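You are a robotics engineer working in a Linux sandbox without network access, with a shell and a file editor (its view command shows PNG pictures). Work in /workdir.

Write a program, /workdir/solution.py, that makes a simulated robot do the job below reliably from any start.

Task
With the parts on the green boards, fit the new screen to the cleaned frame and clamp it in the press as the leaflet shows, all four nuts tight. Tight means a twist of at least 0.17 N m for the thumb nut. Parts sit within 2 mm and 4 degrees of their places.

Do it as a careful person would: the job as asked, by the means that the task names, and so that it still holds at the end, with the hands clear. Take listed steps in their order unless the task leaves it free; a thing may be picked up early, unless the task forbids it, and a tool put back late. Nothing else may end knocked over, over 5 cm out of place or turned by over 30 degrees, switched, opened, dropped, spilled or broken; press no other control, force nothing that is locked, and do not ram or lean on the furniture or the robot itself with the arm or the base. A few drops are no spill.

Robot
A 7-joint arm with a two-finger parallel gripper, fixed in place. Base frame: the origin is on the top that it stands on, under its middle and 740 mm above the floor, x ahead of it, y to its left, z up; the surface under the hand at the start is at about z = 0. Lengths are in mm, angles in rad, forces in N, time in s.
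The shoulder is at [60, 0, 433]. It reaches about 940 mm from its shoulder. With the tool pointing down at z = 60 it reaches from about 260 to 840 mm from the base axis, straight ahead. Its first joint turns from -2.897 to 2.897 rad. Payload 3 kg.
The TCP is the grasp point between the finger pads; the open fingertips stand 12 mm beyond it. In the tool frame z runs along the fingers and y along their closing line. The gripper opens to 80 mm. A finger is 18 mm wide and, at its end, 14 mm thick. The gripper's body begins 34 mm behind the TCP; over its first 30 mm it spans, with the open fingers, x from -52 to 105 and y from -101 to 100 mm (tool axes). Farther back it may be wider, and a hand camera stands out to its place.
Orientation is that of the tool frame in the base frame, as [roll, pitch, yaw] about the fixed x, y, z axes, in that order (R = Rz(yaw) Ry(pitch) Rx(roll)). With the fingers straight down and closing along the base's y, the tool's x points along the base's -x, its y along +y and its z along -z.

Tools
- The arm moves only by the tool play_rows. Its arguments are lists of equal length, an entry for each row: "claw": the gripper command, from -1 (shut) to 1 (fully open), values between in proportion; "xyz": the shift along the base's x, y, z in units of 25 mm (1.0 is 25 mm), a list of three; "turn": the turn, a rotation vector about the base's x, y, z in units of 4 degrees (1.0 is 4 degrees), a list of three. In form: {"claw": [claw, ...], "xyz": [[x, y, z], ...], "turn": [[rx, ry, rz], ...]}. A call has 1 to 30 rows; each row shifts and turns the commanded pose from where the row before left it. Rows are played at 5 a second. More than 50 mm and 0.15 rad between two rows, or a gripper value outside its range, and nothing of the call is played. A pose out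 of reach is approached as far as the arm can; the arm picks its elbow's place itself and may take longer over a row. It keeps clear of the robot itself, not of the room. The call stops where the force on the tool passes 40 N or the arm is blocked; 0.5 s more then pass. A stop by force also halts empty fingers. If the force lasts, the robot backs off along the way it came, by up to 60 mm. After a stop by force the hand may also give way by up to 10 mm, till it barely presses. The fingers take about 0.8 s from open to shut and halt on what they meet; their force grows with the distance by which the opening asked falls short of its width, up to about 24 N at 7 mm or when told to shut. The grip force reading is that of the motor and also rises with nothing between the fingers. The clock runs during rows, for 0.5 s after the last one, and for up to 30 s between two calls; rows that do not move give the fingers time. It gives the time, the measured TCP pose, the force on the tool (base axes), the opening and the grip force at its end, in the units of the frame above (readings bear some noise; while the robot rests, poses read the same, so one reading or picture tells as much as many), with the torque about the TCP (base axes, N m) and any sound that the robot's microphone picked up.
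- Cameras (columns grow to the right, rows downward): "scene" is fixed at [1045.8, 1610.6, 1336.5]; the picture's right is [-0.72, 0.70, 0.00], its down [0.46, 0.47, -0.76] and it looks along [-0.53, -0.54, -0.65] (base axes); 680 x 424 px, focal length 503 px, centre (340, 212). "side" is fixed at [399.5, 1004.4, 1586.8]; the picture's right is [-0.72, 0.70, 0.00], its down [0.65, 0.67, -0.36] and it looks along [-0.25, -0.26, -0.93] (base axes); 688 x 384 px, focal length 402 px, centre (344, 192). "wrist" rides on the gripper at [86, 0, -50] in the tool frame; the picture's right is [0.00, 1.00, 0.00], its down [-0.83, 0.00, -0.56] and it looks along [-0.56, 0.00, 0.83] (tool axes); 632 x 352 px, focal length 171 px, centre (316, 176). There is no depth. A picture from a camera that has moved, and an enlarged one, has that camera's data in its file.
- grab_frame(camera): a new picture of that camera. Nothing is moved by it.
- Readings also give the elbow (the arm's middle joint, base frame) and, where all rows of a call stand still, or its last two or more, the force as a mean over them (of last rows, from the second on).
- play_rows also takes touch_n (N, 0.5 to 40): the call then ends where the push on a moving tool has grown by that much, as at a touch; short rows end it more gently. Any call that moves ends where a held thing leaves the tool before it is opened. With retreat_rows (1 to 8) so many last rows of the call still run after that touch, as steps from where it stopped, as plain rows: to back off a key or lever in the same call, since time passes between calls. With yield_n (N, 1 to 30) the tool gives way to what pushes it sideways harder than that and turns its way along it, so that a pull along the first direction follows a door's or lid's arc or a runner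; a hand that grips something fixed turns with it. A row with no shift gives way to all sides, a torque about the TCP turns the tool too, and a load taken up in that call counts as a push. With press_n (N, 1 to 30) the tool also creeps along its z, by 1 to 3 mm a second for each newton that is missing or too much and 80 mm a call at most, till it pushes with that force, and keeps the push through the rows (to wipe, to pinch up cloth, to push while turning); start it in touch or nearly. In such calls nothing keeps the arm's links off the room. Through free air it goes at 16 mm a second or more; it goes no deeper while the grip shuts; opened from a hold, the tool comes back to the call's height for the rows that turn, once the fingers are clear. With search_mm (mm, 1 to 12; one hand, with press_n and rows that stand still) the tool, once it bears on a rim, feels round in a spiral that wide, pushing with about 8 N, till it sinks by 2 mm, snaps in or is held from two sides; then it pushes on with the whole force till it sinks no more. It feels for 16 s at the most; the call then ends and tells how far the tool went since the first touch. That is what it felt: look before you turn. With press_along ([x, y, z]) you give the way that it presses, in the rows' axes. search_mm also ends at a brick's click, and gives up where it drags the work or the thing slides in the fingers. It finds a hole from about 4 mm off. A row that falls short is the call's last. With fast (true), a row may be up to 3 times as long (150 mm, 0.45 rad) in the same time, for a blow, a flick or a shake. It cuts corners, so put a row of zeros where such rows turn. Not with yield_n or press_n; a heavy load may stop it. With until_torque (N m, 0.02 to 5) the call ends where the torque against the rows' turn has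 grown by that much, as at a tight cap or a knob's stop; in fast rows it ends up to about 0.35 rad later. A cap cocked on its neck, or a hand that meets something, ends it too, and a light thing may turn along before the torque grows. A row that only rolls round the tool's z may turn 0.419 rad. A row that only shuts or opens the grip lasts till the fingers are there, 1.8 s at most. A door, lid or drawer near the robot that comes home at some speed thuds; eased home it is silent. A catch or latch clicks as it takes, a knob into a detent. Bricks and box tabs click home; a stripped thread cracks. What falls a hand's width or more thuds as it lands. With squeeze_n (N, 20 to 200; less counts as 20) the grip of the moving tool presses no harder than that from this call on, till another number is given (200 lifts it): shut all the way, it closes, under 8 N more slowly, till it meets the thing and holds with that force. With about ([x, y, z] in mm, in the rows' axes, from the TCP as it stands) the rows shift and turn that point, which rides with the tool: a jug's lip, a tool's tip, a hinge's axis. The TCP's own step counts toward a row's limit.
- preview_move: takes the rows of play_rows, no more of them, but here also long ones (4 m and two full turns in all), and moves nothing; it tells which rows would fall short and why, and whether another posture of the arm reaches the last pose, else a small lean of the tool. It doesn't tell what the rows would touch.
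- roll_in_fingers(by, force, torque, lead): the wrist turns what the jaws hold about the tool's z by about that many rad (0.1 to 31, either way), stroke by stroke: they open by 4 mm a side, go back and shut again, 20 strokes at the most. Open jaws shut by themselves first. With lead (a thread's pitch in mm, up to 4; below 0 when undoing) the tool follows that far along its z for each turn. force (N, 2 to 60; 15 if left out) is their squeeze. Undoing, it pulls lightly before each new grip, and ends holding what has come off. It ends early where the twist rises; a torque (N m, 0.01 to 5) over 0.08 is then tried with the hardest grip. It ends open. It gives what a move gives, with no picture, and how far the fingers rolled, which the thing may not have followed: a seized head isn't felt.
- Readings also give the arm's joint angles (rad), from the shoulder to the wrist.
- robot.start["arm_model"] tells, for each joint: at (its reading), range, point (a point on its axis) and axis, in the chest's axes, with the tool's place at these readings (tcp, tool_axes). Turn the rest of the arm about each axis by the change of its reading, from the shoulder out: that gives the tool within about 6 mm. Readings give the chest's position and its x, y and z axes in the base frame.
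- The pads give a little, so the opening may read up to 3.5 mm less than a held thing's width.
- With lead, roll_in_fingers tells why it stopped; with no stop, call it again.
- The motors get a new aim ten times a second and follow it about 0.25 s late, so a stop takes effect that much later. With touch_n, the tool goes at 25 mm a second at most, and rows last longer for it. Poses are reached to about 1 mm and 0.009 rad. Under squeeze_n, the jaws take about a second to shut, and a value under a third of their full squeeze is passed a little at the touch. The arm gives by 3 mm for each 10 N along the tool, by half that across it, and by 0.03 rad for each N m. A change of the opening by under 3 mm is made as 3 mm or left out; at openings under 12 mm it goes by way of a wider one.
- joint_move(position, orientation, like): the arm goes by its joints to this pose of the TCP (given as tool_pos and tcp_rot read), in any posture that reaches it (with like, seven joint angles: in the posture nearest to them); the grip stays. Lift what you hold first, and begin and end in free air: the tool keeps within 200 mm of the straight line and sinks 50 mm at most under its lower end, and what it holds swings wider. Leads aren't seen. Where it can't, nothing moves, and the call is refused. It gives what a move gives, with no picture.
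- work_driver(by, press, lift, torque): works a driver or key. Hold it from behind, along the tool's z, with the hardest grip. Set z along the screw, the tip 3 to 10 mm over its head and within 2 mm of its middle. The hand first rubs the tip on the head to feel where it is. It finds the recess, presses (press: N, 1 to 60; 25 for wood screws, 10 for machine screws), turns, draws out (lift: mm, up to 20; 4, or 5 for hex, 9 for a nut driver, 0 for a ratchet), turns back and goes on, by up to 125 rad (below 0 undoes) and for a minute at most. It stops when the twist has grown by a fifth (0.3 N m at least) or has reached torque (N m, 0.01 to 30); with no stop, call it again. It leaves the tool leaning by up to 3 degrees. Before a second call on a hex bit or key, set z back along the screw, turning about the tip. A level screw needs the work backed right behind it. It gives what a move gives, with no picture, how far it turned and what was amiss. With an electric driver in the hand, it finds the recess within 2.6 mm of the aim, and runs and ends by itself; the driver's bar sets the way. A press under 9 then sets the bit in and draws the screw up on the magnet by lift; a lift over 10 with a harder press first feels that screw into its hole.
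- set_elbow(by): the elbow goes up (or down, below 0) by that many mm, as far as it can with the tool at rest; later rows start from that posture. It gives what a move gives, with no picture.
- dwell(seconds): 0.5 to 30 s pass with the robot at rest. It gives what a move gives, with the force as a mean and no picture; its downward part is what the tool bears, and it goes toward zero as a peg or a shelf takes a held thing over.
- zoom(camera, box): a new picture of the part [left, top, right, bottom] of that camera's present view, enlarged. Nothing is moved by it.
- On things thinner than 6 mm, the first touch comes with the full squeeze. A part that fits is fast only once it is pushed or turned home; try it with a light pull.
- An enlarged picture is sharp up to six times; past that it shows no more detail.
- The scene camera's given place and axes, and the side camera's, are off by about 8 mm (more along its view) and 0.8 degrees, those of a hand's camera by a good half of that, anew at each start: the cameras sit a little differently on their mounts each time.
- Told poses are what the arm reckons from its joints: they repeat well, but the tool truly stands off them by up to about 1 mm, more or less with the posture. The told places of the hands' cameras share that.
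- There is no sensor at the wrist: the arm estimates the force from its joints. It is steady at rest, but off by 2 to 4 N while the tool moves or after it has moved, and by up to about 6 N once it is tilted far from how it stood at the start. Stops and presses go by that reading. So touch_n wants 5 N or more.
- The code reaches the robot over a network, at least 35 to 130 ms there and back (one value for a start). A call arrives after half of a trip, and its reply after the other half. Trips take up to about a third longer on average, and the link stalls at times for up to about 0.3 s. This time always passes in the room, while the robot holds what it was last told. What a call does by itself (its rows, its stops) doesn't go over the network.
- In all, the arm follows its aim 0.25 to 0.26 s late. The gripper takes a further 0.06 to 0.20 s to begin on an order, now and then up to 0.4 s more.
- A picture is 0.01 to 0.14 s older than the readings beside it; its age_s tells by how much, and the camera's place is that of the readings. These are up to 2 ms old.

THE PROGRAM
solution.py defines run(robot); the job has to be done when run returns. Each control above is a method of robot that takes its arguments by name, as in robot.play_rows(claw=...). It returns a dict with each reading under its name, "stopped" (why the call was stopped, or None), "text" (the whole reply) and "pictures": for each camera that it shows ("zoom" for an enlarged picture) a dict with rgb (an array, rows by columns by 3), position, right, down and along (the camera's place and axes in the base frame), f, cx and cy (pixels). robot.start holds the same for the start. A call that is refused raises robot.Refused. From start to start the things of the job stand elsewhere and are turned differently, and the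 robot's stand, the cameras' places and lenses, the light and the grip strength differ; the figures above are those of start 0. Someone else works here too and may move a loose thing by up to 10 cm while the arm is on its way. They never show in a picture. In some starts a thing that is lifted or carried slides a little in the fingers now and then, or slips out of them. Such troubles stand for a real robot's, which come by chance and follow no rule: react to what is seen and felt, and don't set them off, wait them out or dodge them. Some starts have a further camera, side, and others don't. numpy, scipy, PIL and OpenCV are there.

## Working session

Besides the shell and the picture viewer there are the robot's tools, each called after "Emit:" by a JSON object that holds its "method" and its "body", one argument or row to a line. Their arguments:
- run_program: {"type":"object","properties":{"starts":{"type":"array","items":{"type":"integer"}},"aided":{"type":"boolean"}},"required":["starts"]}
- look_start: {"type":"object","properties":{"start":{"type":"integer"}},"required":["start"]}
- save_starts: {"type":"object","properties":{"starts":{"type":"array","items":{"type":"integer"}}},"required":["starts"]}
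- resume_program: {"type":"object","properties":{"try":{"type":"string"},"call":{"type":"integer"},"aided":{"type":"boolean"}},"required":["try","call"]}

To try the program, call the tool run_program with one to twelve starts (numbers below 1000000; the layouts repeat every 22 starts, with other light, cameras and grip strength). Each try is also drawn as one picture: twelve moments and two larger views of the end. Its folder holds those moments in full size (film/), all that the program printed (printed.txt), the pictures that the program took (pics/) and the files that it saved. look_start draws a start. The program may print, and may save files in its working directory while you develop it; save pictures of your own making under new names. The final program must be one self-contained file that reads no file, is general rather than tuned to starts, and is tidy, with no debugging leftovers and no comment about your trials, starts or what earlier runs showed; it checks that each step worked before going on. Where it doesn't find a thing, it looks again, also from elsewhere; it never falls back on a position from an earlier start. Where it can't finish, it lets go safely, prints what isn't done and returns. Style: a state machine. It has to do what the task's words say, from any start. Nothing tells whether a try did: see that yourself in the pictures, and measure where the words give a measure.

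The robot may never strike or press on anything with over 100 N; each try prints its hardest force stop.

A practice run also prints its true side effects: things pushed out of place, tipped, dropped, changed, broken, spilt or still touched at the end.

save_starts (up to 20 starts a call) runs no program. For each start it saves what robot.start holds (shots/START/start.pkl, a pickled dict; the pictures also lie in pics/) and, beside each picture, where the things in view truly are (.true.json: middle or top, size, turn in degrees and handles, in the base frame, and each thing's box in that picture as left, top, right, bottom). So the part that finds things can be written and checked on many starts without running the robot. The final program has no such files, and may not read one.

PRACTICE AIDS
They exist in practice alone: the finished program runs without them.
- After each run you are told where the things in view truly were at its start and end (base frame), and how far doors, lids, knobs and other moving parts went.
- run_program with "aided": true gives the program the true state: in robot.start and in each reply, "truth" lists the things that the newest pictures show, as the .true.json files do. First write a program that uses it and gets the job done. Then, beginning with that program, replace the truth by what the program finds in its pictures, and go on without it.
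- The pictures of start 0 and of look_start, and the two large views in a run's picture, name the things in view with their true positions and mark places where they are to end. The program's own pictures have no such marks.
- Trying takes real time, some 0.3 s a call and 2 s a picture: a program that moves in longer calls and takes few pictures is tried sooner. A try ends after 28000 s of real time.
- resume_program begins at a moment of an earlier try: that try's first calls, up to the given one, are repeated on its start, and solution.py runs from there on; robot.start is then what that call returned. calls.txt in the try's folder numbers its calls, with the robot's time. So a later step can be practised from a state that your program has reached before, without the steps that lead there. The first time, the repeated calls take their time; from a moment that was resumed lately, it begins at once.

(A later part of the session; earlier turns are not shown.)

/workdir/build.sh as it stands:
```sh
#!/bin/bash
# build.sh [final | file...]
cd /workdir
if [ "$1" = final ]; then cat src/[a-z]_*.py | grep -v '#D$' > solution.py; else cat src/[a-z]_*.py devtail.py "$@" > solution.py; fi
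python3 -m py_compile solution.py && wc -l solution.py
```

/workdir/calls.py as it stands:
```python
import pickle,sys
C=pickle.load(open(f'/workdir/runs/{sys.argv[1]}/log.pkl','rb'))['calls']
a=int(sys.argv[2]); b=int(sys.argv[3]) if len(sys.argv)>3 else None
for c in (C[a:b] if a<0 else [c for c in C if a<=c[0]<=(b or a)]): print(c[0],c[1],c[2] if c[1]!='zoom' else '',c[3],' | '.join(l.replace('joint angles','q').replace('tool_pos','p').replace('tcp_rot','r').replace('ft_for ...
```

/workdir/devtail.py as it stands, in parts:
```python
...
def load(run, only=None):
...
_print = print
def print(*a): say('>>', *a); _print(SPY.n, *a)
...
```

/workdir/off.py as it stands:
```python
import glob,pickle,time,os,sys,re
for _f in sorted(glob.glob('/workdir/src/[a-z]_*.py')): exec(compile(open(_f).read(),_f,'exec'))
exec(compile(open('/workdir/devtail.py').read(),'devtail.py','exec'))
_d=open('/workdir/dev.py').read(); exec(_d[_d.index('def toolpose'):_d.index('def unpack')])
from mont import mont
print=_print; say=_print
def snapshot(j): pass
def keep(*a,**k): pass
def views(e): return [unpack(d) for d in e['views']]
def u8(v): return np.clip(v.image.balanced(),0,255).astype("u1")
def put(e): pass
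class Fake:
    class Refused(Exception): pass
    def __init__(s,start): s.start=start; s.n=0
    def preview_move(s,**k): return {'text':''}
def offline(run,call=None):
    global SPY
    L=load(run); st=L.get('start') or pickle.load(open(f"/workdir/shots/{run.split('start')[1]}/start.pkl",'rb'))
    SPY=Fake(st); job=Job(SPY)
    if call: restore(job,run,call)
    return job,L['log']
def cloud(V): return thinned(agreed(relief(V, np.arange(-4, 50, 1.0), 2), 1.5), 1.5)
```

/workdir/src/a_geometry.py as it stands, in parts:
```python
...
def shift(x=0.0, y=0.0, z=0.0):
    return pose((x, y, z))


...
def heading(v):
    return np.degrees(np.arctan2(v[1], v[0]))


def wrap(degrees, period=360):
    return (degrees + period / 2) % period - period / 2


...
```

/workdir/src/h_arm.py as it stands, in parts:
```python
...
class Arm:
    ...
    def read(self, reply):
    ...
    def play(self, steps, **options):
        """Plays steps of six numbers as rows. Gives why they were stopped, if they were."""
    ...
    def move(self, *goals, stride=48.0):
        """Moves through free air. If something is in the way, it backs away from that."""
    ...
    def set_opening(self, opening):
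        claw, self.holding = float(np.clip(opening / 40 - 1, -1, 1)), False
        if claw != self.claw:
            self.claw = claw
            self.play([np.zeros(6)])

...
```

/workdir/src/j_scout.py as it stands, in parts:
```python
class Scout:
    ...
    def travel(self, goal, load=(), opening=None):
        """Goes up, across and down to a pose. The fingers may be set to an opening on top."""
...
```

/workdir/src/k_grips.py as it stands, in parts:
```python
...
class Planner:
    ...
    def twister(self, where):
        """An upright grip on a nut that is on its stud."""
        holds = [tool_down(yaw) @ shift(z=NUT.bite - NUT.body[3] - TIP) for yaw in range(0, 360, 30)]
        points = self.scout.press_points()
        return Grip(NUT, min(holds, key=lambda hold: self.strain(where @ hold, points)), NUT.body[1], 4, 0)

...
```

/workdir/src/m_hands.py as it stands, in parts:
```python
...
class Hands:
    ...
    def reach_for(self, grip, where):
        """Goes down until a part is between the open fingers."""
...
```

Emit:
{"method": "resume_program", "body": {
  "try": "032_start31",
  "call": 1193,
  "aided": true
}}

```text
start 31: the program ran to its end; ended at 2610 s after 131 calls; force stops 0; side effects: none; picture: runs/038_start31/film.png
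truly, at the start (base frame, mm): cleaned phone frame middle [571.0, 475.0, 17.0], turned -135.0 degrees; fingerprint reader middle [505.0, 95.0, 14.0], turned -26.0 degrees; replacement screen middle [626.0, 420.0, 14.0], turned -135.0 degrees; pressure pad middle [465.0, -5.0, 17.0], turned -45.0 degrees; press plate middle [660.0, 376.0, 30.0], turned -6.0 degrees; end stop middle [334.0, -7.0, 14.0], turned -172.0 degrees; end stop middle [619.0, 88.0, 9.0], turned 125.0 degrees; stop sleeve middle [385.0, -146.0, 7.0], turned -57.0 degrees; stop sleeve middle [526.0, -153.0, 8.0], turned -146.0 degrees; stop sleeve middle [472.0, 331.0, 8.0], turned -109.0 degrees; thumb nut middle [665.0, 138.0, 8.0], turned -53.0 degrees; thumb nut middle [398.0, 181.0, 8.0], turned 125.0 degrees; thumb nut middle [449.0, 214.0, 8.0], turned 97.0 degrees; thumb nut middle [343.0, 84.0, 13.0], turned -61.0 degrees; wide green parts board middle [377.0, 9.0, 7.0], turned -135.0 degrees; leaflet middle [737.0, -4.0, 133.0], turned -133.0 degrees
truly, at the end (base frame, mm): cleaned phone frame middle [531.0, 184.0, 16.0], turned -135.0 degrees; replacement screen middle [531.0, 184.0, 20.0], turned -135.0 degrees; pressure pad middle [531.0, 184.0, 24.0], turned -134.0 degrees; press plate middle [531.0, 184.0, 43.0], turned -135.0 degrees; end stop middle [585.0, 238.0, 14.0], turned -135.0 degrees; end stop middle [476.0, 130.0, 14.0], turned -135.0 degrees; stop sleeve middle [596.0, 192.0, 20.0], turned 1.0 degrees; stop sleeve middle [464.0, 176.0, 20.0], turned 180.0 degrees; stop sleeve middle [538.0, 249.0, 20.0], turned -140.0 degrees; thumb nut middle [596.0, 192.0, 43.0], turned -44.0 degrees; thumb nut middle [538.0, 250.0, 43.0], turned 148.0 degrees; thumb nut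 middle [523.0, 118.0, 43.0], turned -119.0 degrees; thumb nut middle [465.0, 176.0, 43.0], turned 125.0 degrees; narrow green parts board middle [642.0, 405.0, 7.0], turned -135.0 degrees; leaflet middle [737.0, -4.0, 133.0], turned -133.0 degrees; wide green parts board middle [377.0, 9.0, 7.0], turned -135.0 degrees
] [ 0.00 -0.20 -2.10]
 after [(-43.0, 43.0), (148.0, 43.0), (-117.0, 43.0), (124.0, 43.0)]
2 before [(-43.0, 43.0), (148.0, 43.0), (-117.0, 43.0), (124.0, 43.0)] [0.04, -0.04, 0.0] [ 0.50  0.63 -0.03  2.46  0.28  0.06  0.71]
 shut 22.7 40.1 [0.23, -0.02, -0.16] [ 0.30 -1.00 -2.10]
  ut 2 -2.9 [-0.22, 0.09, -0.22] [ 1.10  0.20 -2.10] stopped in row 3: the torque grew by the amount asked; the commanded pose is now the measured one
 after [(-43.0, 43.0), (148.0, 43.0), (-117.0, 43.0), (125.0, 43.0)]
3 before [(-43.0, 43.0), (148.0, 43.0), (-117.0, 43.0), (125.0, 43.0)] [-0.02, 0.01, 0.22] [ 0.22  0.79  0.10  2.03 -0.22  0.33 -0.29]
 shut 23.9 40.4 [0.11, 0.15, 0.3] [-1.00  1.10 -1.10]
  ut 0.5 -15.1 [-0.16, -0.31, -0.05] [ 0.40  0.50 -0.90] None
 after [(-44.0, 43.0), (148.0, 43.0), (-117.0, 43.0), (125.0, 43.0)]
4 before [(-44.0, 43.0), (148.0, 43.0), (-117.0, 43.0), (125.0, 43.0)] [0.09, 0.09, 0.08] [ 0.36  0.74  0.09  2.14 -0.23  0.26 -0.14]
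 shut 23.3 39.8 [-0.12, -0.2, -0.02] [ 1.50  0.00 -1.30]
  ut 1 -10.4 [-0.01, 0.01, 0.05] [-0.30  1.00 -1.40] stopped in row 12: the torque grew by the amount asked; the commanded pose is now the measured one
 after [(-44.0, 43.0), (148.0, 43.0), (-117.0, 43.0), (125.0, 43.0)]
5 before [(-44.0, 43.0), (148.0, 43.0), (-117.0, 43.0), (125.0, 43.0)] [0.25, 0.07, 0.2] [ 0.30  0.66 -0.03  2.35  0.15  0.12  0.40]
 shut 23.3 40.4 [0.04, -0.1, 0.29] [-1.20 -1.80 -1.30]
  ut 2 -0.3 [-0.08, 0.19, 0.21] [ 2.70  0.70 -0.90] stopped in row 2: the torque grew by the amount asked; the commanded pose is now the measured one
 after [(-44.0, 43.0), (148.0, 43.0), (-119.0, 43.0), (125.0, 43.0)]
6 before [(-44.0, 43.0), (148.0, 43.0), (-119.0, 43.0), (125.0, 43.0)] [-0.14, 0.13, 0.02] [ 0.49  0.63 -0.02  2.46  0.29  0.05  0.70]
 shut 22.7 40.2 [-0.05, 0.18, -0.03] [ 2.30  3.50 -1.50]
  ut 0.5 -2.1 [0.16, 0.11, 0.02] [ 0.70  0.00 -1.00] stopped in row 6: the torque grew by the amount asked; the commanded pose is now the measured one
 after [(-44.0, 43.0), (148.0, 43.0), (-119.0, 43.0), (125.0, 43.0)]
7 before [(-44.0, 43.0), (148.0, 43.0), (-119.0, 43.0), (125.0, 43.0)] [0.0, 0.08, 0.08] [ 0.22  0.79  0.10  2.03 -0.22  0.34 -0.29]
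 shut 23.9 40.1 [-0.18, -0.02, -0.08] [ 2.60 -2.50 -0.40]
  ut 1 -0.8 [0.16, -0.02, -0.21] [ 0.10 -2.80 -0.30] stopped in row 3: the torque grew by the amount asked; the commanded pose is now the measured one
 after [(-44.0, 43.0), (148.0, 43.0), (-119.0, 43.0), (125.0, 43.0)]
peak 168 calls 1324 cpu 32 t 2609.9
```

```bash
cd /workdir; head -c 3500 runs/038_start31/printed.txt; python3 calls.py 032_start31 1182 1184; python3 - <<'E'
import pickle
C=pickle.load(open('/workdir/runs/032_start31/log.pkl','rb'))['calls']
for c in C:
    if c[0] in (1184,1199): print(c[4]); print()
E
```

```text
0 before [(-43.0, 43.0), (148.0, 43.0), (-114.0, 43.0), (124.0, 43.0)] [0.01, -0.02, 0.11] [ 0.35  0.74  0.10  2.14 -0.23  0.27 -0.13]
 shut 23.3 40.2 [0.13, 0.16, -0.01] [-0.40  1.00 -1.10]
   -1.4 [0.14, -0.08, 0.16] [-0.20  0.30 -3.30]
   -3.9 [0.23, 0.07, 0.03] [-1.50  0.60 -2.40]
   -5.7 [0.05, 0.01, 0.04] [-1.50  1.10 -2.50]
   -7.4 [0.25, -0.01, 0.13] [ 0.50 -1.30 -1.90]
   -9.0 [0.12, -0.04, 0.39] [-0.70  0.30 -4.00]
 after [(-43.0, 43.0), (148.0, 43.0), (-114.0, 43.0), (124.0, 43.0)]
1 before [(-43.0, 43.0), (148.0, 43.0), (-114.0, 43.0), (124.0, 43.0)] [0.01, -0.07, -0.05] [ 0.30  0.66 -0.03  2.35  0.13  0.13  0.41]
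 shut 23.7 40.0 [0.16, -0.22, 0.05] [ 0.80  1.80 -1.00]
   -1.0 [-0.19, -0.15, 0.33] [-0.50 -0.60 -0.30]
   -3.3 [0.07, 0.03, 0.24] [ 0.90 -2.90 -1.80]
   -5.2 [-0.06, 0.06, 0.25] [ 1.20 -2.30 -2.50]
   -7.2 [-0.11, -0.15, 0.3] [-0.20  0.90 -2.60]
   -9.3 [-0.01, -0.08, 0.15] [-1.10 -0.50 -1.30]
   -11.3 [0.22, -0.22, 0.15] [-1.10  0.00 -2.30]
   -13.5 [0.22, -0.07, 0.2] [-2.50  0.70 -0.30]
   -15.7 [-0.13, 0.09, 0.28] [ 1.10  0.30 -2.70]
   -17.5 [-0.14, 0.13, 0.16] [ 1.00 -0.50 -1.70]
   -19.5 [0.16, -0.02, 0.24] [ 1.00 -0.70 -0.60]
   -21.5 [-0.22, 0.06, 0.14] [ 1.30  1.30 -2.40]
   -23.8 [0.16, -0.08, -0.02] [ 0.00 -0.20 -2.10]
 after [(-43.0, 43.0), (148.0, 43.0), (-117.0, 43.0), (124.0, 43.0)]
2 before [(-43.0, 43.0), (148.0, 43.0), (-117.0, 43.0), (124.0, 43.0)] [0.04, -0.04, 0.0] [ 0.50  0.63 -0.03  2.46  0.28  0.06  0.71]
 shut 22.7 40.1 [0.23, -0.02, -0.16] [ 0.30 -1.00 -2.10]
  ut 2 -2.9 [-0.22, 0.09, -0.22] [ 1.10  0.20 -2.10] stopped in row 3: the torque grew by the amount asked; the commanded pose is now the measured one
 after [(-43.0, 43.0), (148.0, 43.0), (-117.0, 43.0), (125.0, 43.0)]
3 before [(-43.0, 43.0), (148.0, 43.0), (-117.0, 43.0), (125.0, 43.0)] [-0.02, 0.01, 0.22] [ 0.22  0.79  0.10  2.03 -0.22  0.33 -0.29]
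 shut 23.9 40.4 [0.11, 0.15, 0.3] [-1.00  1.10 -1.10]
  ut 0.5 -15.1 [-0.16, -0.31, -0.05] [ 0.40  0.50 -0.90] None
 after [(-44.0, 43.0), (148.0, 43.0), (-117.0, 43.0), (125.0, 43.0)]
4 before [(-44.0, 43.0), (148.0, 43.0), (-117.0, 43.0), (125.0, 43.0)] [0.09, 0.09, 0.08] [ 0.36  0.74  0.09  2.14 -0.23  0.26 -0.14]
 shut 23.3 39.8 [-0.12, -0.2, -0.02] [ 1.50  0.00 -1.30]
  ut 1 -10.4 [-0.01, 0.01, 0.05] [-0.30  1.00 -1.40] stopped in row 12: the torque grew by the amount asked; the commanded pose is now the measured one
 after [(-44.0, 43.0), (148.0, 43.0), (-117.0, 43.0), (125.0, 43.0)]
5 before [(-44.0, 43.0), (148.0, 43.0), (-117.0, 43.0), (125.0, 43.0)] [0.25, 0.07, 0.2] [ 0.30  0.66 -0.03  2.35  0.15  0.12  0.40]
 shut 23.3 40.4 [0.04, -0.1, 0.29] [-1.20 -1.80 -1.30]
  ut 2 -0.3 [-0.08, 0.19, 0.21] [ 2.70  0.70 -0.90] stopped in row 2: the torque grew by the amount asked; the commanded pose is now the measured one
 after [(-44.0, 43.0), (148.0, 43.0), (-119.0, 43.0), (125.0, 43.0)]
6 before [(-44.0, 43.0), (148.0, 43.0), (-119.0, 43.0), (125.0, 43.0)] [-0.14, 0.13, 0.02] [ 0.49  0.63 -0.02  2.46  0.29  0.05  0.70]
 shut 22.7 40.2 [-0.05, 0.18, -0.03] [ 2.30  3.50 -1.50]
  ut 0.5 -2.1 [0.16, 0.11, 0.02] [ 0.70  0.00 -1.00] stopped in row 6: the torque grew by the amount asked; the commanded pose is now the measured one
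 after [(-44.0, 43.0), (148.0, 43.0), (-119.0, 43.0), (125.0, 43.0)]
7 before [(-44.0, 43.0), (148.0, 43.0), (-119.0, 43.0), (125.0, 43.0)] [0.0, 0.08, 0.08] [ 0.22  0.79  0.10  2.03 -0.22  0.34 -0.29]
 shut 23.9 40.1 [-0.18, -0.02, -0.08] [ 2.60 -2.50 -0.40]
  ut1182 roll_in_fingers {'by': 31, 'force': 15, 'torque': 0.28, 'lead': 1.0} 0 t: 2342.4 | p: [595.3, 191.2, 58.1] | r: [3.138, -0.014, 1.07] | F: [1.6, -0.3, -1.9] | mean force: [1.49, 0.08, -2.03] | opening: 36.8 | finger_force: 0.1 | q: [0.764, 0.833, -0.358, 2.009, 0.714, 0.414, 1.923] | fingers rolled: 17.802 | strokes: 7
1183 roll_in_fingers {'by': 31, 'force': 15, 'torque': 0.28, 'lead': 1.0} 0 t: 2401.9 | p: [596.1, 192.7, 55.5] | r: [3.131, -0.014, 1.058] | F: [-0.4, -1.8, -3.1] | mean force: [-0.13, -1.52, -3.35] | opening: 35.7 | finger_force: 0.0 | q: [0.768, 0.841, -0.356, 2.004, 0.716, 0.403, 1.937] | fingers rolled: 15.708 | strokes: 6
1184 roll_in_fingers {'by': 31, 'force': 15, 'torque': 0.28, 'lead': 1.0} 0 t: 2436.8 | p: [595.4, 191.9, 54.2] | r: [3.136, 0.027, -2.794] | F: [-0.5, -1.5, -1.4] | mean force: [-0.43, -1.46, -1.39] | opening: 36.1 | finger_force: 0.1 | q: [0.295, 0.78, 0.038, 2.054, -0.075, 0.283, 0.047] | fingers rolled: 4.346 | strokes: 4 | stopped: the twist at the wrist rose to the torque asked for
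t: 2436.8
tool_pos: [595.4, 191.9, 54.2]
tcp_rot: [3.136, 0.027, -2.794]
ft_force: [-0.5, -1.5, -1.4]
mean force: [-0.43, -1.46, -1.39]
ft_torque: [0.17, -0.07, 0.02]
opening: 36.1
finger_force: 0.1
joint angles: [0.295, 0.78, 0.038, 2.054, -0.075, 0.283, 0.047]
elbow: [327.9, 84.8, 600.0]
chest position: [-0.0, 0.0, 433.0]
chest axes: [[1.0, 0.0, 0.0], [0.0, 1.0, 0.0], [0.0, 0.0, 1.0]]
fingers rolled: 4.346
strokes: 4
stopped: the twist at the wrist rose to the torque asked for

t: 2512.2
tool_pos: [537.1, 249.3, 53.9]
tcp_rot: [-3.14, 0.0, 0.7]
ft_force: [-1.4, 0.1, -1.1]
mean force: [-1.48, 0.19, -1.08]
ft_torque: [0.05, -0.14, -0.06]
opening: 37.2
finger_force: 0.1
joint angles: [1.464, 1.145, -0.899, 2.03, 1.407, 0.81, 2.093]
elbow: [157.0, 299.9, 516.9]
chest position: [-0.0, 0.0, 433.0]
chest axes: [[1.0, 0.0, 0.0], [0.0, 1.0, 0.0], [0.0, 0.0, 1.0]]
fingers rolled: 2.845
strokes: 8
```

```bash
cd /workdir; cat > exp.py <<'E'
RESUME = ("032_start31", 1193)
CAP = 5000
def first(job):
    arm = job.arm; np.set_printoptions(precision=3)
    def yaw(seat): 
        arm.robot.grab_frame(camera='wrist'); return [t['yaw'] for t in NOW if t['name'] == 'thumb nut' and np.hypot(*(t['centre'] - seat[:3, 3])[:2]) < 5]
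    def tq(n=25):
        v = []
        for _ in range(n): arm.read(arm.robot.dwell(seconds=0.5)); v.append(arm.reply['ft_torque'][2])
        return '%.3f sd %.2f' % (np.mean(v), np.std(v))
    def go():
        for k, (part, seat) in enumerate(job.scout.fitted[-4:-2]):
            grip = job.planner.twister(seat)
            job.scout.travel(seat @ grip.hold @ shift(z=-25), opening=grip.width + 2 * grip.gap)
            job.hands.reach_for(grip, seat)
            if k == 0:
                _print([arm.robot.dwell(seconds=5)['ft_torque'][2] for _ in range(8)]); _print(arm.robot.dwell(seconds=5)['text'])
            _print(k, 'open', yaw(seat), tq())
            arm.set_opening(0); y0 = heading(arm.tool[:3, 0]); _print(' shut', arm.opening, tq())
            for d in ((-3, -5, -10, 3, 5, 15, 25, -8, -8, -8, -8, -8, -8, -8, -8) if k == 0 else (-5, -10, -10)):
                arm.play([np.r_[0, 0, 0, 0, 0, np.radians(d / 4)]] * 4); _print(' ', d, '%.1f' % wrap(heading(arm.tool[:3, 0]) - y0), yaw(seat), tq())
            a = heading(arm.tool[:3, 0]); arm.set_opening(34); _print(' opened %.2f' % (heading(arm.tool[:3, 0]) - a), tq()); arm.move(arm.tool @ shift(z=-15), stride=8)
    return go
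E
./build.sh exp.py
```

```text
2461 solution.py
```

Emit:
{"method": "resume_program", "body": {
  "try": "032_start31",
  "call": 1193,
  "aided": true
}}

```text
start 31: the program ran to its end; ended at 3218 s after 668 calls; force stops 0; side effects: none; picture: runs/039_start31/film.png
truly, at the start (base frame, mm): cleaned phone frame middle [571.0, 475.0, 17.0], turned -135.0 degrees; fingerprint reader middle [505.0, 95.0, 14.0], turned -26.0 degrees; replacement screen middle [626.0, 420.0, 14.0], turned -135.0 degrees; pressure pad middle [465.0, -5.0, 17.0], turned -45.0 degrees; press plate middle [660.0, 376.0, 30.0], turned -6.0 degrees; end stop middle [334.0, -7.0, 14.0], turned -172.0 degrees; end stop middle [619.0, 88.0, 9.0], turned 125.0 degrees; stop sleeve middle [385.0, -146.0, 7.0], turned -57.0 degrees; stop sleeve middle [526.0, -153.0, 8.0], turned -146.0 degrees; stop sleeve middle [472.0, 331.0, 8.0], turned -109.0 degrees; thumb nut middle [665.0, 138.0, 8.0], turned -53.0 degrees; thumb nut middle [398.0, 181.0, 8.0], turned 125.0 degrees; thumb nut middle [449.0, 214.0, 8.0], turned 97.0 degrees; thumb nut middle [343.0, 84.0, 13.0], turned -61.0 degrees; wide green parts board middle [377.0, 9.0, 7.0], turned -135.0 degrees; leaflet middle [737.0, -4.0, 133.0], turned -133.0 degrees
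truly, at the end (base frame, mm): cleaned phone frame middle [531.0, 184.0, 16.0], turned -135.0 degrees; replacement screen middle [531.0, 184.0, 20.0], turned -135.0 degrees; pressure pad middle [531.0, 184.0, 24.0], turned -134.0 degrees; press plate middle [531.0, 184.0, 43.0], turned -135.0 degrees; end stop middle [585.0, 238.0, 14.0], turned -135.0 degrees; end stop middle [476.0, 130.0, 14.0], turned -135.0 degrees; stop sleeve middle [596.0, 192.0, 20.0], turned 1.0 degrees; stop sleeve middle [522.0, 118.0, 20.0], turned -50.0 degrees; stop sleeve middle [538.0, 249.0, 20.0], turned -139.0 degrees; thumb nut middle [596.0, 192.0, 43.0], turned -43.0 degrees; thumb nut middle [538.0, 250.0, 43.0], turned 132.0 degrees; thumb nut middle [523.0, 118.0, 43.0], turned -111.0 degrees; thumb nut middle [465.0, 176.0, 43.0], turned 125.0 degrees; wide green parts board middle [377.0, 9.0, 7.0], turned -135.0 degrees; leaflet middle [737.0, -4.0, 133.0], turned -133.0 degrees; narrow green parts board middle [642.0, 405.0, 7.0], turned -135.0 degrees
[0.06, 0.06, 0.06, 0.06, 0.07, 0.07, 0.06, 0.06]
t: 2528.5
tool_pos: [538.0, 250.1, 54.2]
tcp_rot: [3.14, 0.0, -2.353]
ft_force: [0.2, 0.1, -2.4]
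mean force: [0.22, 0.17, -2.42]
ft_torque: [0.0, -0.13, 0.04]
opening: 32.1
finger_force: 0.1
joint angles: [0.354, 0.744, 0.094, 2.142, -0.239, 0.267, -0.134]
elbow: [313.9, 102.0, 609.9]
chest position: [-0.0, 0.0, 433.0]
chest axes: [[1.0, 0.0, 0.0], [0.0, 1.0, 0.0], [0.0, 0.0, 1.0]]
0 open [148.0] 0.062 sd 0.01
 shut 23.3 -0.085 sd 0.08
  -3 -2.4 [155.0] 0.122 sd 0.08
  -5 -7.2 [151.0] 0.171 sd 0.10
  -10 -16.9 [142.0] 0.234 sd 0.13
  3 -15.5 [141.0] -0.003 sd 0.12
  5 -10.6 [146.0] 0.008 sd 0.10
  15 4.8 [162.0] 0.164 sd 0.07
  25 30.2 [-173.0] 0.092 sd 0.02
  -8 22.3 [180.0] 0.085 sd 0.02
  -8 13.9 [171.0] 0.081 sd 0.05
  -8 6.4 [164.0] 0.001 sd 0.03
  -8 -1.6 [156.0] 0.048 sd 0.08
  -8 -9.1 [149.0] 0.051 sd 0.09
  -8 -17.2 [142.0] 0.125 sd 0.12
  -8 -25.1 [136.0] 0.254 sd 0.11
  -8 -33.2 [133.0] 0.218 sd 0.10
 opened -0.52 0.024 sd 0.01
1 open [-113.0] 0.150 sd 0.01
 shut 23.7 0.270 sd 0.07
  -5 -4.3 [-116.0] 0.221 sd 0.08
  -10 -14.6 [-117.0] 0.020 sd 0.07
  -10 -24.9 [-117.0] -0.095 sd 0.09
 opened 0.00 0.004 sd 0.01
peak 170 calls 1861 cpu 30 t 3218.0
```

```bash
cd /workdir; cat > exp.py <<'E'
RESUME = ("032_start31", 1193)
CAP = 5000
def first(job):
    arm = job.arm; np.set_printoptions(precision=3)
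    def yaw(seat): 
        arm.robot.grab_frame(camera='wrist'); return [int(t['yaw']) for t in NOW if t['name'] == 'thumb nut' and np.hypot(*(t['centre'] - seat[:3, 3])[:2]) < 5][0]
    def tq(n=12):
        v = []
        for _ in range(n): arm.read(arm.robot.dwell(seconds=0.5)); v.append(arm.reply['ft_torque'][2])
        return '%.2f' % (np.mean(v))
    def tw(d, r): n = int(round(abs(d) / r)); arm.play([np.r_[0, 0, 0, 0, 0, np.radians(d / n)]] * n)
    def go():
        for k, (part, seat) in enumerate(job.scout.fitted[-4:]):
            grip = job.planner.twister(seat)
            job.scout.travel(seat @ grip.hold @ shift(z=-25), opening=grip.width + 2 * grip.gap)
            job.hands.reach_for(grip, seat); home = arm.tool
            _print(k, 'start', yaw(seat))
            for d, r in ((-45, 2), (-90, 8), (-90, 23), (-90, 4)):
                tw(45, 20); arm.set_opening(0); a = yaw(seat); tw(d, r); b = yaw(seat); arm.set_opening(33); _print('  ', d, r, a, b, yaw(seat), arm.force); arm.move(home)
            if k == 1:
                tw(45, 20); _print('open', tq()); arm.set_opening(0); y0 = heading(arm.tool[:3, 0])
                for i in range(22):
                    tw(-4, 2); _print('   %.0f' % wrap(heading(arm.tool[:3, 0]) - y0), arm.opening, tq(), end=';')
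                arm.set_opening(33); _print('open', tq(), yaw(seat)); arm.move(home)
            st = arm.read(arm.robot.roll_in_fingers(by=5, force=60, torque=0.8, lead=1.0)); _print('  roll', yaw(seat), arm.reply['text'].split('\n')[-3:], arm.joints[6])
            arm.claw = 0; arm.set_opening(34); arm.move(arm.tool @ shift(z=-15), stride=8)
    return go
E
./build.sh exp.py
```

```text
2465 solution.py
```

Emit:
{"method": "resume_program", "body": {
  "try": "032_start31",
  "call": 1193,
  "aided": true
}}

```text
start 31: the program ran to its end; ended at 2962 s after 409 calls; force stops 0; side effects: none; picture: runs/040_start31/film.png
truly, at the start (base frame, mm): cleaned phone frame middle [571.0, 475.0, 17.0], turned -135.0 degrees; fingerprint reader middle [505.0, 95.0, 14.0], turned -26.0 degrees; replacement screen middle [626.0, 420.0, 14.0], turned -135.0 degrees; pressure pad middle [465.0, -5.0, 17.0], turned -45.0 degrees; press plate middle [660.0, 376.0, 30.0], turned -6.0 degrees; end stop middle [334.0, -7.0, 14.0], turned -172.0 degrees; end stop middle [619.0, 88.0, 9.0], turned 125.0 degrees; stop sleeve middle [385.0, -146.0, 7.0], turned -57.0 degrees; stop sleeve middle [526.0, -153.0, 8.0], turned -146.0 degrees; stop sleeve middle [472.0, 331.0, 8.0], turned -109.0 degrees; thumb nut middle [665.0, 138.0, 8.0], turned -53.0 degrees; thumb nut middle [398.0, 181.0, 8.0], turned 125.0 degrees; thumb nut middle [449.0, 214.0, 8.0], turned 97.0 degrees; thumb nut middle [343.0, 84.0, 13.0], turned -61.0 degrees; wide green parts board middle [377.0, 9.0, 7.0], turned -135.0 degrees; leaflet middle [737.0, -4.0, 133.0], turned -133.0 degrees
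truly, at the end (base frame, mm): cleaned phone frame middle [531.0, 184.0, 16.0], turned -135.0 degrees; replacement screen middle [531.0, 184.0, 20.0], turned -135.0 degrees; pressure pad middle [531.0, 184.0, 24.0], turned -134.0 degrees; press plate middle [531.0, 184.0, 43.0], turned -135.0 degrees; end stop middle [585.0, 238.0, 14.0], turned -135.0 degrees; end stop middle [476.0, 130.0, 14.0], turned -135.0 degrees; stop sleeve middle [464.0, 176.0, 20.0], turned 180.0 degrees; stop sleeve middle [522.0, 118.0, 20.0], turned -50.0 degrees; stop sleeve middle [538.0, 249.0, 20.0], turned -139.0 degrees; thumb nut middle [596.0, 192.0, 43.0], turned -43.0 degrees; thumb nut middle [538.0, 250.0, 43.0], turned 133.0 degrees; thumb nut middle [523.0, 118.0, 43.0], turned -132.0 degrees; thumb nut middle [465.0, 176.0, 43.0], turned 125.0 degrees; wide green parts board middle [377.0, 9.0, 7.0], turned -135.0 degrees; leaflet middle [737.0, -4.0, 133.0], turned -133.0 degrees; narrow green parts board middle [642.0, 405.0, 7.0], turned -135.0 degrees
0 start 148
   -45 2 148 136 136 [ 0.600 -1.300 -1.200]
   -90 8 136 135 135 [ 0.600  0.900 -3.600]
   -90 23 135 135 135 [ 1.100  0.700 -1.400]
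   -90 4 135 134 134 [ 0.300  0.200 -2.000]
  roll 133 ['chest axes: [[1.0, 0.0, 0.0], [0.0, 1.0, 0.0], [0.0, 0.0, 1.0]]', 'fingers rolled: 4.992', 'strokes: 3'] 1.239
1 start -114
   -45 2 -114 -124 -124 [-0.200  0.400 -1.300]
   -90 8 -124 -126 -126 [ 1.500  1.300 -1.900]
   -90 23 -126 -127 -127 [ 2.000 -0.200 -2.000]
   -90 4 -127 -128 -128 [-0.100 -0.100 -1.200]
open -0.07
   -3 22.7 0.20;   -7 22.9 0.19;   -11 23.1 0.20;   -15 23.3 0.18;   -19 23.7 0.13;   -23 23.9 0.04;   -27 23.9 0.04;   -31 23.9 0.05;   -36 23.7 -0.12;   -40 23.5 -0.15;   -44 22.9 -0.21;   -47 22.5 0.17;   -51 22.9 0.32;   -55 23.1 0.29;   -59 23.3 0.24;   -63 23.5 0.27;   -67 23.9 0.21;   -72 23.9 0.16;   -75 23.9 0.03;   -79 23.9 -0.07;   -84 23.5 -0.15;   -88 23.1 -0.16;open 0.08 -131
  roll -132 ['chest axes: [[1.0, 0.0, 0.0], [0.0, 1.0, 0.0], [0.0, 0.0, 1.0]]', 'fingers rolled: 4.992', 'strokes: 4'] 1.766
1599 Trouble: a move fell short
1600 Trouble: a move fell short
1602 Trouble: a move fell short
^^^^^^
  File "solution.py", line 1722, in twister
    return Grip(NUT, min(holds, key=lambda hold: self.strain(where @ hold, points)), NUT.body[1], 4, 0)
                     ~~~^^^^^^^^^^^^^^^^^^^^^^^^^^^^^^^^^^^^^^^^^^^^^^^^^^^^^^^^^^^
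  File "solution.py", line 1722, in <lambda>
    return Grip(NUT, min(holds, key=lambda hold: self.strain(where @ hold, points)), NUT.body[1], 4, 0)
                                                             ~~~~~~^~~~~~
ValueError: matmul: Input operand 0 does not have enough dimensions (has 0, gufunc core with signature (n?,k),(k,m?)->(n?,m?) requires 1)

peak 169 calls 1602 cpu 38 t 2961.7
```

```bash
cd /workdir; python3 calls.py 040_start31 1592 1602 | cut -c1-330; python3 calls.py 032_start31 1194 1206 | cut -c1-300
```

```text
1592 play_rows {} 6 t: 2921.4 | p: [521.7, 117.5, 54.4] | r: [-3.126, 0.0, 2.889] | F: [0.4, -1.6, -1.9] | opening: 32.8 | finger_force: 0.0 | q: [0.34, 0.661, -0.056, 2.351, 0.159, 0.14, 0.393]
1593 roll_in_fingers {'by': 5, 'force': 60, 'torque': 0.8, 'lead': 1.0} 0 t: 2951.6 | p: [522.0, 118.2, 54.9] | r: [3.136, 0.019, 1.017] | F: [0.3, -0.4, -3.0] | mean force: [0.56, -0.31, -2.87] | opening: 35.7 | finger_force: 0.1 | q: [0.712, 0.717, -0.318, 2.286, 0.84, 0.26, 1.766] | fingers rolled: 4.992 | strokes: 4
1594 grab_frame {'camera': 'wrist'} 0 taken
1595 play_rows {} 1 t: 2952.5 | p: [522.0, 118.2, 54.9] | r: [3.136, 0.019, 1.017] | F: [0.4, -0.4, -3.0] | mean force: [0.29, -0.4, -2.99] | opening: 35.7 | finger_force: 0.0 | q: [0.712, 0.717, -0.318, 2.286, 0.84, 0.26, 1.766]
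1596 play_rows {} 2 t: 2953.5 | p: [522.5, 118.7, 69.6] | r: [3.136, 0.017, 1.018] | F: [-0.6, -0.1, -2.2] | opening: 35.7 | finger_force: 0.0 | q: [0.742, 0.679, -0.353, 2.309, 0.813, 0.283, 1.791]
1597 play_rows {} 1 t: 2954.8 | p: [521.8, 118.4, 82.3] | r: [3.136, 0.017, 1.019] | F: [1.1, 0.3, -2.4] | opening: 35.7 | finger_force: 0.1 | q: [0.768, 0.644, -0.382, 2.33, 0.791, 0.3, 1.808]
1598 play_rows {} 30 t: 2957.6 | p: [515.1, 125.8, 82.8] | r: [3.142, -0.003, 0.415] | F: [0.2, -1.2, 0.1] | opening: 35.7 | finger_force: 0.1 | q: [1.506, 1.164, -1.052, 2.274, 1.564, 0.922, 2.068] | out of reach, approached as far as the arm can: row 6 (row 6: joint 7 at its end (1 is at the shoulder); short by 1.0 mm and 0.07
1599 play_rows {} 6 t: 2959.2 | p: [515.3, 127.3, 83.0] | r: [3.14, -0.004, 0.408] | F: [0.0, 1.3, 0.0] | opening: 35.7 | finger_force: 0.1 | q: [1.51, 1.166, -1.054, 2.272, 1.564, 0.923, 2.08] | out of reach, approached as far as the arm can: row 1 (row 1: joint 7 at its end (1 is at the shoulder); short by 2.0 mm and 0.122 rad
1600 play_rows {} 2 t: 2960.0 | p: [515.5, 126.3, 87.7] | r: [3.14, -0.004, 0.407] | F: [1.4, -1.4, -0.2] | opening: 35.7 | finger_force: 0.1 | q: [1.52, 1.169, -1.07, 2.279, 1.564, 0.937, 2.082] | out of reach, approached as far as the arm can: row 1 (row 1: joint 7 at its end (1 is at the shoulder); short by 5.0 mm and 0.0 rad
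1601 play_rows {} 3 t: 2960.9 | p: [515.2, 126.2, 96.0] | r: [-3.137, -0.011, 0.415] | F: [-1.4, 0.1, -1.8] | opening: 35.7 | finger_force: 0.1 | q: [1.557, 1.203, -1.115, 2.293, 1.587, 0.993, 2.068] | out of reach, approached as far as the arm can: row 2 (row 2: joint 7 at its end (1 is at the shoulder); short by 6.0 mm and 0.0
1602 play_rows {} 2 t: 2961.7 | p: [514.8, 126.0, 96.6] | r: [-3.137, -0.009, 0.415] | F: [-1.0, -1.5, -1.8] | opening: 35.7 | finger_force: 0.0 | q: [1.538, 1.162, -1.096, 2.293, 1.559, 0.956, 2.07] | out of reach, approached as far as the arm can: row 1 (row 1: joint 7 at its end (1 is at the shoulder); short by 4.0 mm and 0.0
1194 play_rows {} 4 t: 2445.3 | p: [537.6, 250.0, 81.7] | r: [-3.14, 0.002, -2.354] | F: [1.1, -0.7, -1.7] | opening: 36.1 | finger_force: 0.1 | q: [0.342, 0.667, 0.11, 2.178, -0.23, 0.304, -0.138]
1195 play_rows {} 1 t: 2446.6 | p: [537.4, 249.5, 81.6] | r: [-3.138, 0.003, -2.353] | F: [-0.1, -0.2, -1.0] | mean force: [0.07, -0.32, -1.07] | opening: 32.1 | finger_force: 0.1 | q: [0.344, 0.667, 0.108, 2.18, -0.232, 0.302, -0.138]
1196 play_rows {} 1 t: 2447.4 | p: [537.6, 250.6, 79.7] | r: [3.136, -0.002, -2.353] | F: [0.3, -0.8, -0.3] | opening: 32.1 | finger_force: 0.1 | q: [0.335, 0.675, 0.117, 2.171, -0.227, 0.311, -0.145]
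1197 play_rows {} 1 t: 2448.2 | p: [538.1, 250.5, 65.4] | r: [-3.138, 0.003, -2.364] | F: [0.5, 0.2, -0.8] | opening: 32.1 | finger_force: 0.1 | q: [0.356, 0.712, 0.096, 2.155, -0.234, 0.278, -0.126]
1198 play_rows {'touch_n': 7.0} 8 t: 2450.3 | p: [537.6, 250.0, 54.2] | r: [-3.14, 0.002, -2.353] | F: [-0.1, 0.5, -0.8] | opening: 32.1 | finger_force: 0.0 | q: [0.36, 0.742, 0.091, 2.143, -0.241, 0.264, -0.129]
1199 roll_in_fingers {'by': 31, 'force': 15, 'torque': 0.28, 'lead': 1.0} 0 t: 2512.2 | p: [537.1, 249.3, 53.9] | r: [-3.14, 0.0, 0.7] | F: [-1.4, 0.1, -1.1] | mean force: [-1.48, 0.19, -1.08] | opening: 37.2 | finger_force: 0.1 | q: [1.464, 1.145, -0.899, 2.03, 1.407, 0.81, 2.093] | fingers rolled:
1200 roll_in_fingers {'by': 31, 'force': 15, 'torque': 0.28, 'lead': 1.0} 0 t: 2543.6 | p: [536.9, 249.1, 53.6] | r: [-3.138, -0.004, 0.693] | F: [-0.5, 0.5, -0.3] | opening: 23.1 | finger_force: 17.8 | q: [1.475, 1.157, -0.909, 2.03, 1.422, 0.82, 2.094] | fingers rolled: 0.035 | strokes: 5 | stoppe
1201 roll_in_fingers {'by': 31, 'force': 15, 'torque': 0.28, 'lead': 1.0} 0 t: 2571.1 | p: [536.7, 248.9, 53.5] | r: [-3.136, -0.007, 0.684] | F: [-1.7, 0.4, 0.2] | opening: 22.9 | finger_force: 19.2 | q: [1.487, 1.173, -0.923, 2.032, 1.445, 0.836, 2.094] | fingers rolled: 0.035 | strokes: 5 | stopp
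1202 roll_in_fingers {'by': 31, 'force': 15, 'torque': 0.28, 'lead': 1.0} 0 t: 2599.7 | p: [536.4, 248.7, 53.1] | r: [-3.137, -0.009, 0.679] | F: [-2.1, 1.0, -0.4] | opening: 22.9 | finger_force: 19.8 | q: [1.511, 1.204, -0.949, 2.032, 1.478, 0.867, 2.093] | fingers rolled: 0.035 | strokes: 5 | stop
1203 roll_in_fingers {'by': 31, 'force': 15, 'torque': 0.28, 'lead': 1.0} 0 t: 2627.1 | p: [536.4, 248.5, 52.9] | r: [-3.136, -0.01, 0.675] | F: [-2.4, 1.0, 0.0] | opening: 22.9 | finger_force: 19.5 | q: [1.524, 1.22, -0.962, 2.032, 1.496, 0.883, 2.093] | fingers rolled: 0.035 | strokes: 5 | stopped
1204 play_rows {} 2 t: 2628.5 | p: [536.4, 248.5, 52.8] | r: [-3.136, -0.01, 0.675] | F: [-1.1, 0.5, -1.1] | opening: 23.1 | finger_force: 1.2 | q: [1.527, 1.222, -0.965, 2.032, 1.499, 0.887, 2.093] | out of reach, approached as far as the arm can: row 1 (row 1: joint 7 at its end (1 is at the shoul
1205 play_rows {} 2 t: 2629.2 | p: [536.4, 248.5, 52.8] | r: [-3.136, -0.01, 0.675] | F: [-1.3, 0.5, -1.0] | opening: 23.1 | finger_force: 1.0 | q: [1.527, 1.222, -0.965, 2.032, 1.499, 0.887, 2.093] | out of reach, approached as far as the arm can: row 1 (row 1: joint 7 at its end (1 is at the shoul
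1206 play_rows {} 2 t: 2630.0 | p: [536.4, 248.5, 52.8] | r: [-3.136, -0.01, 0.675] | F: [-1.2, 0.6, -1.1] | opening: 23.1 | finger_force: 1.9 | q: [1.527, 1.223, -0.965, 2.032, 1.499, 0.887, 2.093] | out of reach, approached as far as the arm can: row 1 (row 1: joint 7 at its end (1 is at the shoul
```

```bash
cd /workdir; ls runs/032_start29/pics | head -12; cat runs/032_start29/pics/$(ls runs/032_start29/pics | grep json | head -2 | tail -1); echo; cat t.py | head -40; cat runs/033_start32/printed.txt | head -30;  cat runs/034_start32/printed.txt | head -30; cat src/f_recognition.py
```

```text
000_scene.json
000_scene.png
000_side.json
000_side.png
000_wrist.json
000_wrist.png
001_zoom.json
001_zoom.png
004_zoom.json
004_zoom.png
005_zoom.json
005_zoom.png
{"position": [403.2, 2497.4, 1565.0], "right": [-0.9479, 0.3185, 0.0], "down": [0.1859, 0.5534, -0.8119], "along": [-0.2586, -0.7696, -0.5838], "f": 527.5, "cx": 344.0, "cy": 192.0, "age_s": 0.119}
exec(open('off.py').read())
def isolation(part,where,points):
    top = place(where, part.points)[:, 2].max()
    away = np.hypot(*(points[points[:, 2] > top - 6] - where[:3, 3])[:, :2].T)
    return (away < part.radius).sum() / ((away < 2.1 * part.radius).sum() + 20)
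for f in sorted(glob.glob('sets/03*.pkl')):
    for e in pickle.load(open(f,'rb')):
        if e['tag']!='look sleeve': continue
        w=e['where']; V=views(e); b=credence(SLEEVE,w,V)
        T=[t for t in e['truth'] if 'sleeve' in t['name']]; d=min([np.linalg.norm(t['centre']-w[:3,3]) for t in T]+[999])
        if b<.25 or (d<4 and b>.56): continue
        print(e['run'],e['i'],'T' if d<4 else ' ','tilt %.0f z %.0f b %.2f iso %.2f'%(tilt(w),w[2,3],b,isolation(SLEEVE,w,cloud(V))),flush=True)
[-87.3 324.4 317.3] [ 0.9 -0.9  1.2  2.7  0.9  1.1  1.3] [[-2.86234, 2.86234], [-1.72788, 1.72788], [-2.86234, 2.86234], [0.10472, 3.03687], [-2.86234, 2.86234], [-0.57596, 3.12414], [-3.64774, 2.07694]]
False [ 0.9 -1.0  1.0  2.6  0.8  1.3  1.3]
   2 L0     REFUSED joint_move it found no way there; nothing moved {'position': [-126.8500190797089, 409.2826533855063, 430.0], 'orientation': [3.141592653589793, -0.2094395102393194, -1.1421206101101538], 'like': [1.9996226122399292, -0.16616084494257774, 4.28695327198781e-05, 2.226807288730059, -3.280133789207256e-05, 1.2901636870023747, -8.825335898763284e-05]}

[-136.8, -129.0, 659.0]
tiny ok [ 0.9 -0.9  1.1  2.7  0.9  1.1  1.3] [-135.0, -136.8, 656.1]
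[ 0.9 -1.0  1.0  2.6  0.8  1.3  1.3] [-144.0, -151.0, 637.9]
tiny REF it found no way there; nothing moved
again REF it found no way there; nothing moved
elbow [ 0.9 -1.0  1.0  2.6  0.8  1.3  1.3] [-143.8, -151.0, 639.0]
after elbow REF it found no way there; nothing moved
rows [ 0.3 -1.2  1.2  2.1  0.9  1.8 -0.8] [-228.1, -17.0, 585.9]
after rows REF it found no way there; nothing moved
elbow [ 0.3 -1.2  1.2  2.1  0.9  1.8 -0.8] [-228.1, -17.0, 585.9]
after elbow REF it found no way there; nothing moved


# ----------------------------------------------------------------------------------------------
# Telling the parts: roughly in the pictures of a survey, closely in pictures from near by.
# ----------------------------------------------------------------------------------------------

FREE, LEVEL = (30, 30, 30, 1, 1, 1), (30, 30, 30, 0.002, 0.002, 1)


def colour_share(model, view, boxes=()):
    """How well the least fitting colour of a model's skin is borne out by a picture."""
    skin = model.seen_from(view.eye, boxes)[1]
    skin = skin[view.contains(view.project(skin[:, POINT]))]
    if not len(skin):
        return 0.0
    seen = view.sample(view.project(skin[:, POINT])[None])
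    groups = {colour: skin[:, COLOUR] == colour for colour in set(skin[:, COLOUR])}
    return min(likeness(seen, colour)[0, group].mean() for colour, group in groups.items() if group.mean() > 0.04)


def colour_at(points, views, colour):
    return np.mean([likeness(view.sample(view.project(points)[None]), colour).mean() for view in views])


def credence(part, where, views, boxes=()):
    """How well pictures bear out a part at a pose. Each picture may be a little off."""
    total = 0.0
    for view in views:
        reach = max(0.3, 1.2 / view.scale(where[:3, 3]))
        near, share = fit(part.model, where, [view], reach * np.array([2, 1.5, 1]), (0.5,) * 3 + (0.01,) * 3, boxes)
        total += share * (1 + 2 * colour_share(part.model.at(near), view, boxes)) / 3
    return total / len(views)


def recognise(part, views, near):
    """The likeliest pose of a part near a point, and its credence."""
    step = np.clip(part.radius / 12, 0.6, 3.5)
    coarse, fine = step * np.array([2.5, 2, 1.5, 1.5, 1]), (min(step, 1.5), 1, 0.8, 0.6)
    spans, turning = (8 + 0.2 * part.radius,) * 2 + (8,), np.clip(np.degrees(2 * step / part.radius), 5, 12)

    def tried(start, first, then):
        where, _ = fit(part.model, fit(part.model, start, views, coarse, first)[0], views, fine, then)
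        return credence(part, where, views) * (1.15 if then is LEVEL else 1 if where[2, 2] > -0.5 else 0.85), where

    resting = [found for rest in part.rests
               for found in search(part.model, views, pose(near), part.turns_at(rest, turning), spans, step, 3)]
    leaning = search(part.model, views, pose(near), part.leaning_turns(turning), spans, 1.3 * step, 4)
    results = [tried(where, LEVEL, LEVEL) for _, where in resting]
    results += [tried(where, first, FREE) for _, where in resting[:1] + leaning for first in (LEVEL, FREE)]
    _, best = max(results, key=lambda result: result[0])
    results += [tried(best @ twin, LEVEL, LEVEL if abs(wrap(tilt(best @ twin), 90)) < 0.5 else FREE) for twin in part.twins]
    score, best = max(results, key=lambda result: result[0])
    return best @ turn(X, 180) if part is SLEEVE and best[2, 2] < 0 else best, score


class Survey:
    """Pictures of the bench from above, and hunches of where parts are in them.

    It covers what lies within reach of a middle. If it is astray, it is made for a part that has
    left its place and may lie anyhow.
    """

    CELL = 2.0

    def __init__(self, views, middle, reach, astray):
        self.views, self.astray = views, astray
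        self.clouds = relief(views, np.arange(-6, 64, 2.0), 2)
        self.cells = np.float32(grid(*(np.arange(c - reach, c + reach, self.CELL) for c in middle[:2]), 10))
        self.ranked = {}

    def colour_map(self, colour):
        corner = self.cells[0, 0]
        to_bench = np.array([[self.CELL, 0, corner[0]], [0, self.CELL, corner[1]], [0, 0, 1]])
        total = np.float32((0, 0.5))
        for view in self.views:
            seen = np.dstack([likeness(view.image.blurred(-1), colour), np.ones(view.size[::-1])]).astype("f4")
            total = total + cv2.warpPerspective(seen, view.homography(corner[2]) @ to_bench, self.cells.shape[1::-1],
                                                flags=cv2.INTER_LINEAR | cv2.WARP_INVERSE_MAP)
        return total[..., 0] / total[..., 1]

    def bare_top(self):
        """Points of the largest white part of the bench."""
        cells = self.cells[::3, ::3] * (1, 1, 0)
        seen = [np.where(view.contains(view.project(cells)), view.sample(view.project(cells), 2).min(2), 0)
                for view in self.views]
        light = np.sum(seen, 0) / np.maximum(np.count_nonzero(seen, 0), 1)
        white = cv2.erode(np.uint8(light > 0.83 * np.percentile(light, 97)), np.ones((5, 5), "u1"))
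        labels = cv2.connectedComponents(white)[1]
        return cells[labels == 1 + np.bincount(labels.ravel())[1:].argmax()]

    def height_map(self, low, high):
        points = np.vstack(self.clouds)
        index = np.round((points[(points[:, 2] > low) & (points[:, 2] < high)] - self.cells[0, 0]) / self.CELL)
        index = index[((index[:, :2] >= 0) & (index[:, :2] < self.cells.shape[1::-1])).all(1)].astype(int)
        result = np.zeros(self.cells.shape[:2], "f4")
        result[index[:, 1], index[:, 0]] = 1
        return result

    def spots(self, part, at_home):
        """Places that show the sign of a part."""
        by_height = isinstance(part.sign, tuple)
        if at_home:
            signs = -self.colour_map(GREEN)
        elif by_height:
            signs = self.height_map(*part.sign)
        else:
            signs = self.colour_map(part.sign)
        size, spacing = (12, 12) if part is PLATE else (min(*part.high[:2], 25), min(1.2 * part.radius, 50))
        signs = cv2.GaussianBlur(signs, (0, 0), 0.7 * size / self.CELL)
        surround, faintest = (1, 0.05) if at_home else (1.5, 0.01) if by_height and size < 10 else (0.7, 0.05)
        if size < 20:
            signs -= surround * cv2.GaussianBlur(signs, (0, 0), 2 * size / self.CELL)
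        for _ in range(30 if part.radius > 20 else 300 if part is SLEEVE else 150):
            _, strength, _, (column, row) = cv2.minMaxLoc(signs)
            if strength < faintest:
                return
            cv2.circle(signs, (column, row), int(spacing / self.CELL), 0, -1)
            yield self.cells[row, column].astype(float)

    def rate(self, part, spot, at_home):
        """How well a part fits near a spot, and its pose there."""
        views = [view for view in self.views if view.contains(view.project(spot), 5)]
        views = sorted(views, key=lambda view: np.linalg.norm(view.eye - spot))[:3]
        if not views:
            return 0.0, pose(spot)
        step = np.clip(part.radius / 12, 0.7 / views[0].scale(spot), 4)
        span = 12 if part is PLATE else np.clip(0.55 * part.radius, 6, 40)
        turns = part.turns_at(0, np.clip(np.degrees(1.5 * step / part.radius), 5, 20))
        if not part.large and not at_home:
            turns += part.turns_at(90, 15 if part is STOP else 30)
        model, level, rise = (part.model + part.home, 15, 2) if at_home else (part.model, part.high[2] + 9, 9)
        score, where = search(model, views, shift(*spot[:2], level), turns, (span, span, rise), step, 1)[0]
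        if at_home:
            score *= 1.5 * np.mean([colour_share(part.home.at(where), view) for view in views])
        if part is SLEEVE:
            score *= 0.5 + self.isolation(part, where)
        return score * (1 + np.mean([colour_share(part.model.at(where), view) for view in views])) / 2, where

    def isolation(self, part, where):
        """The share that a part has of all that is as high as its top around it."""
        around = np.vstack([near(cloud, where[:3, 3], 2.1 * part.radius) for cloud in self.clouds])
        around = around[around[:, 2] > place(where, part.points)[:, 2].max() - 6]
        return len(near(around, where[:3, 3], part.radius)) / (len(around) + 20)

    def hunches(self, part):
        """The scores and poses that are worth a closer look, the best first."""
        if part not in self.ranked:
            at_home = part.home is not None and not self.astray
            self.ranked[part] = kept = []
            spots = sorted(self.spots(part, at_home), key=lambda spot: (spot[0] // 120, spot[1]))
            for score, where in sorted((self.rate(part, spot, at_home) for spot in spots), key=lambda rated: -rated[0]):
                if all(np.linalg.norm((where - other)[:2, 3]) > 0.7 * part.radius for _, other in kept):
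                    kept.append((score, where))
        return self.ranked[part]
```

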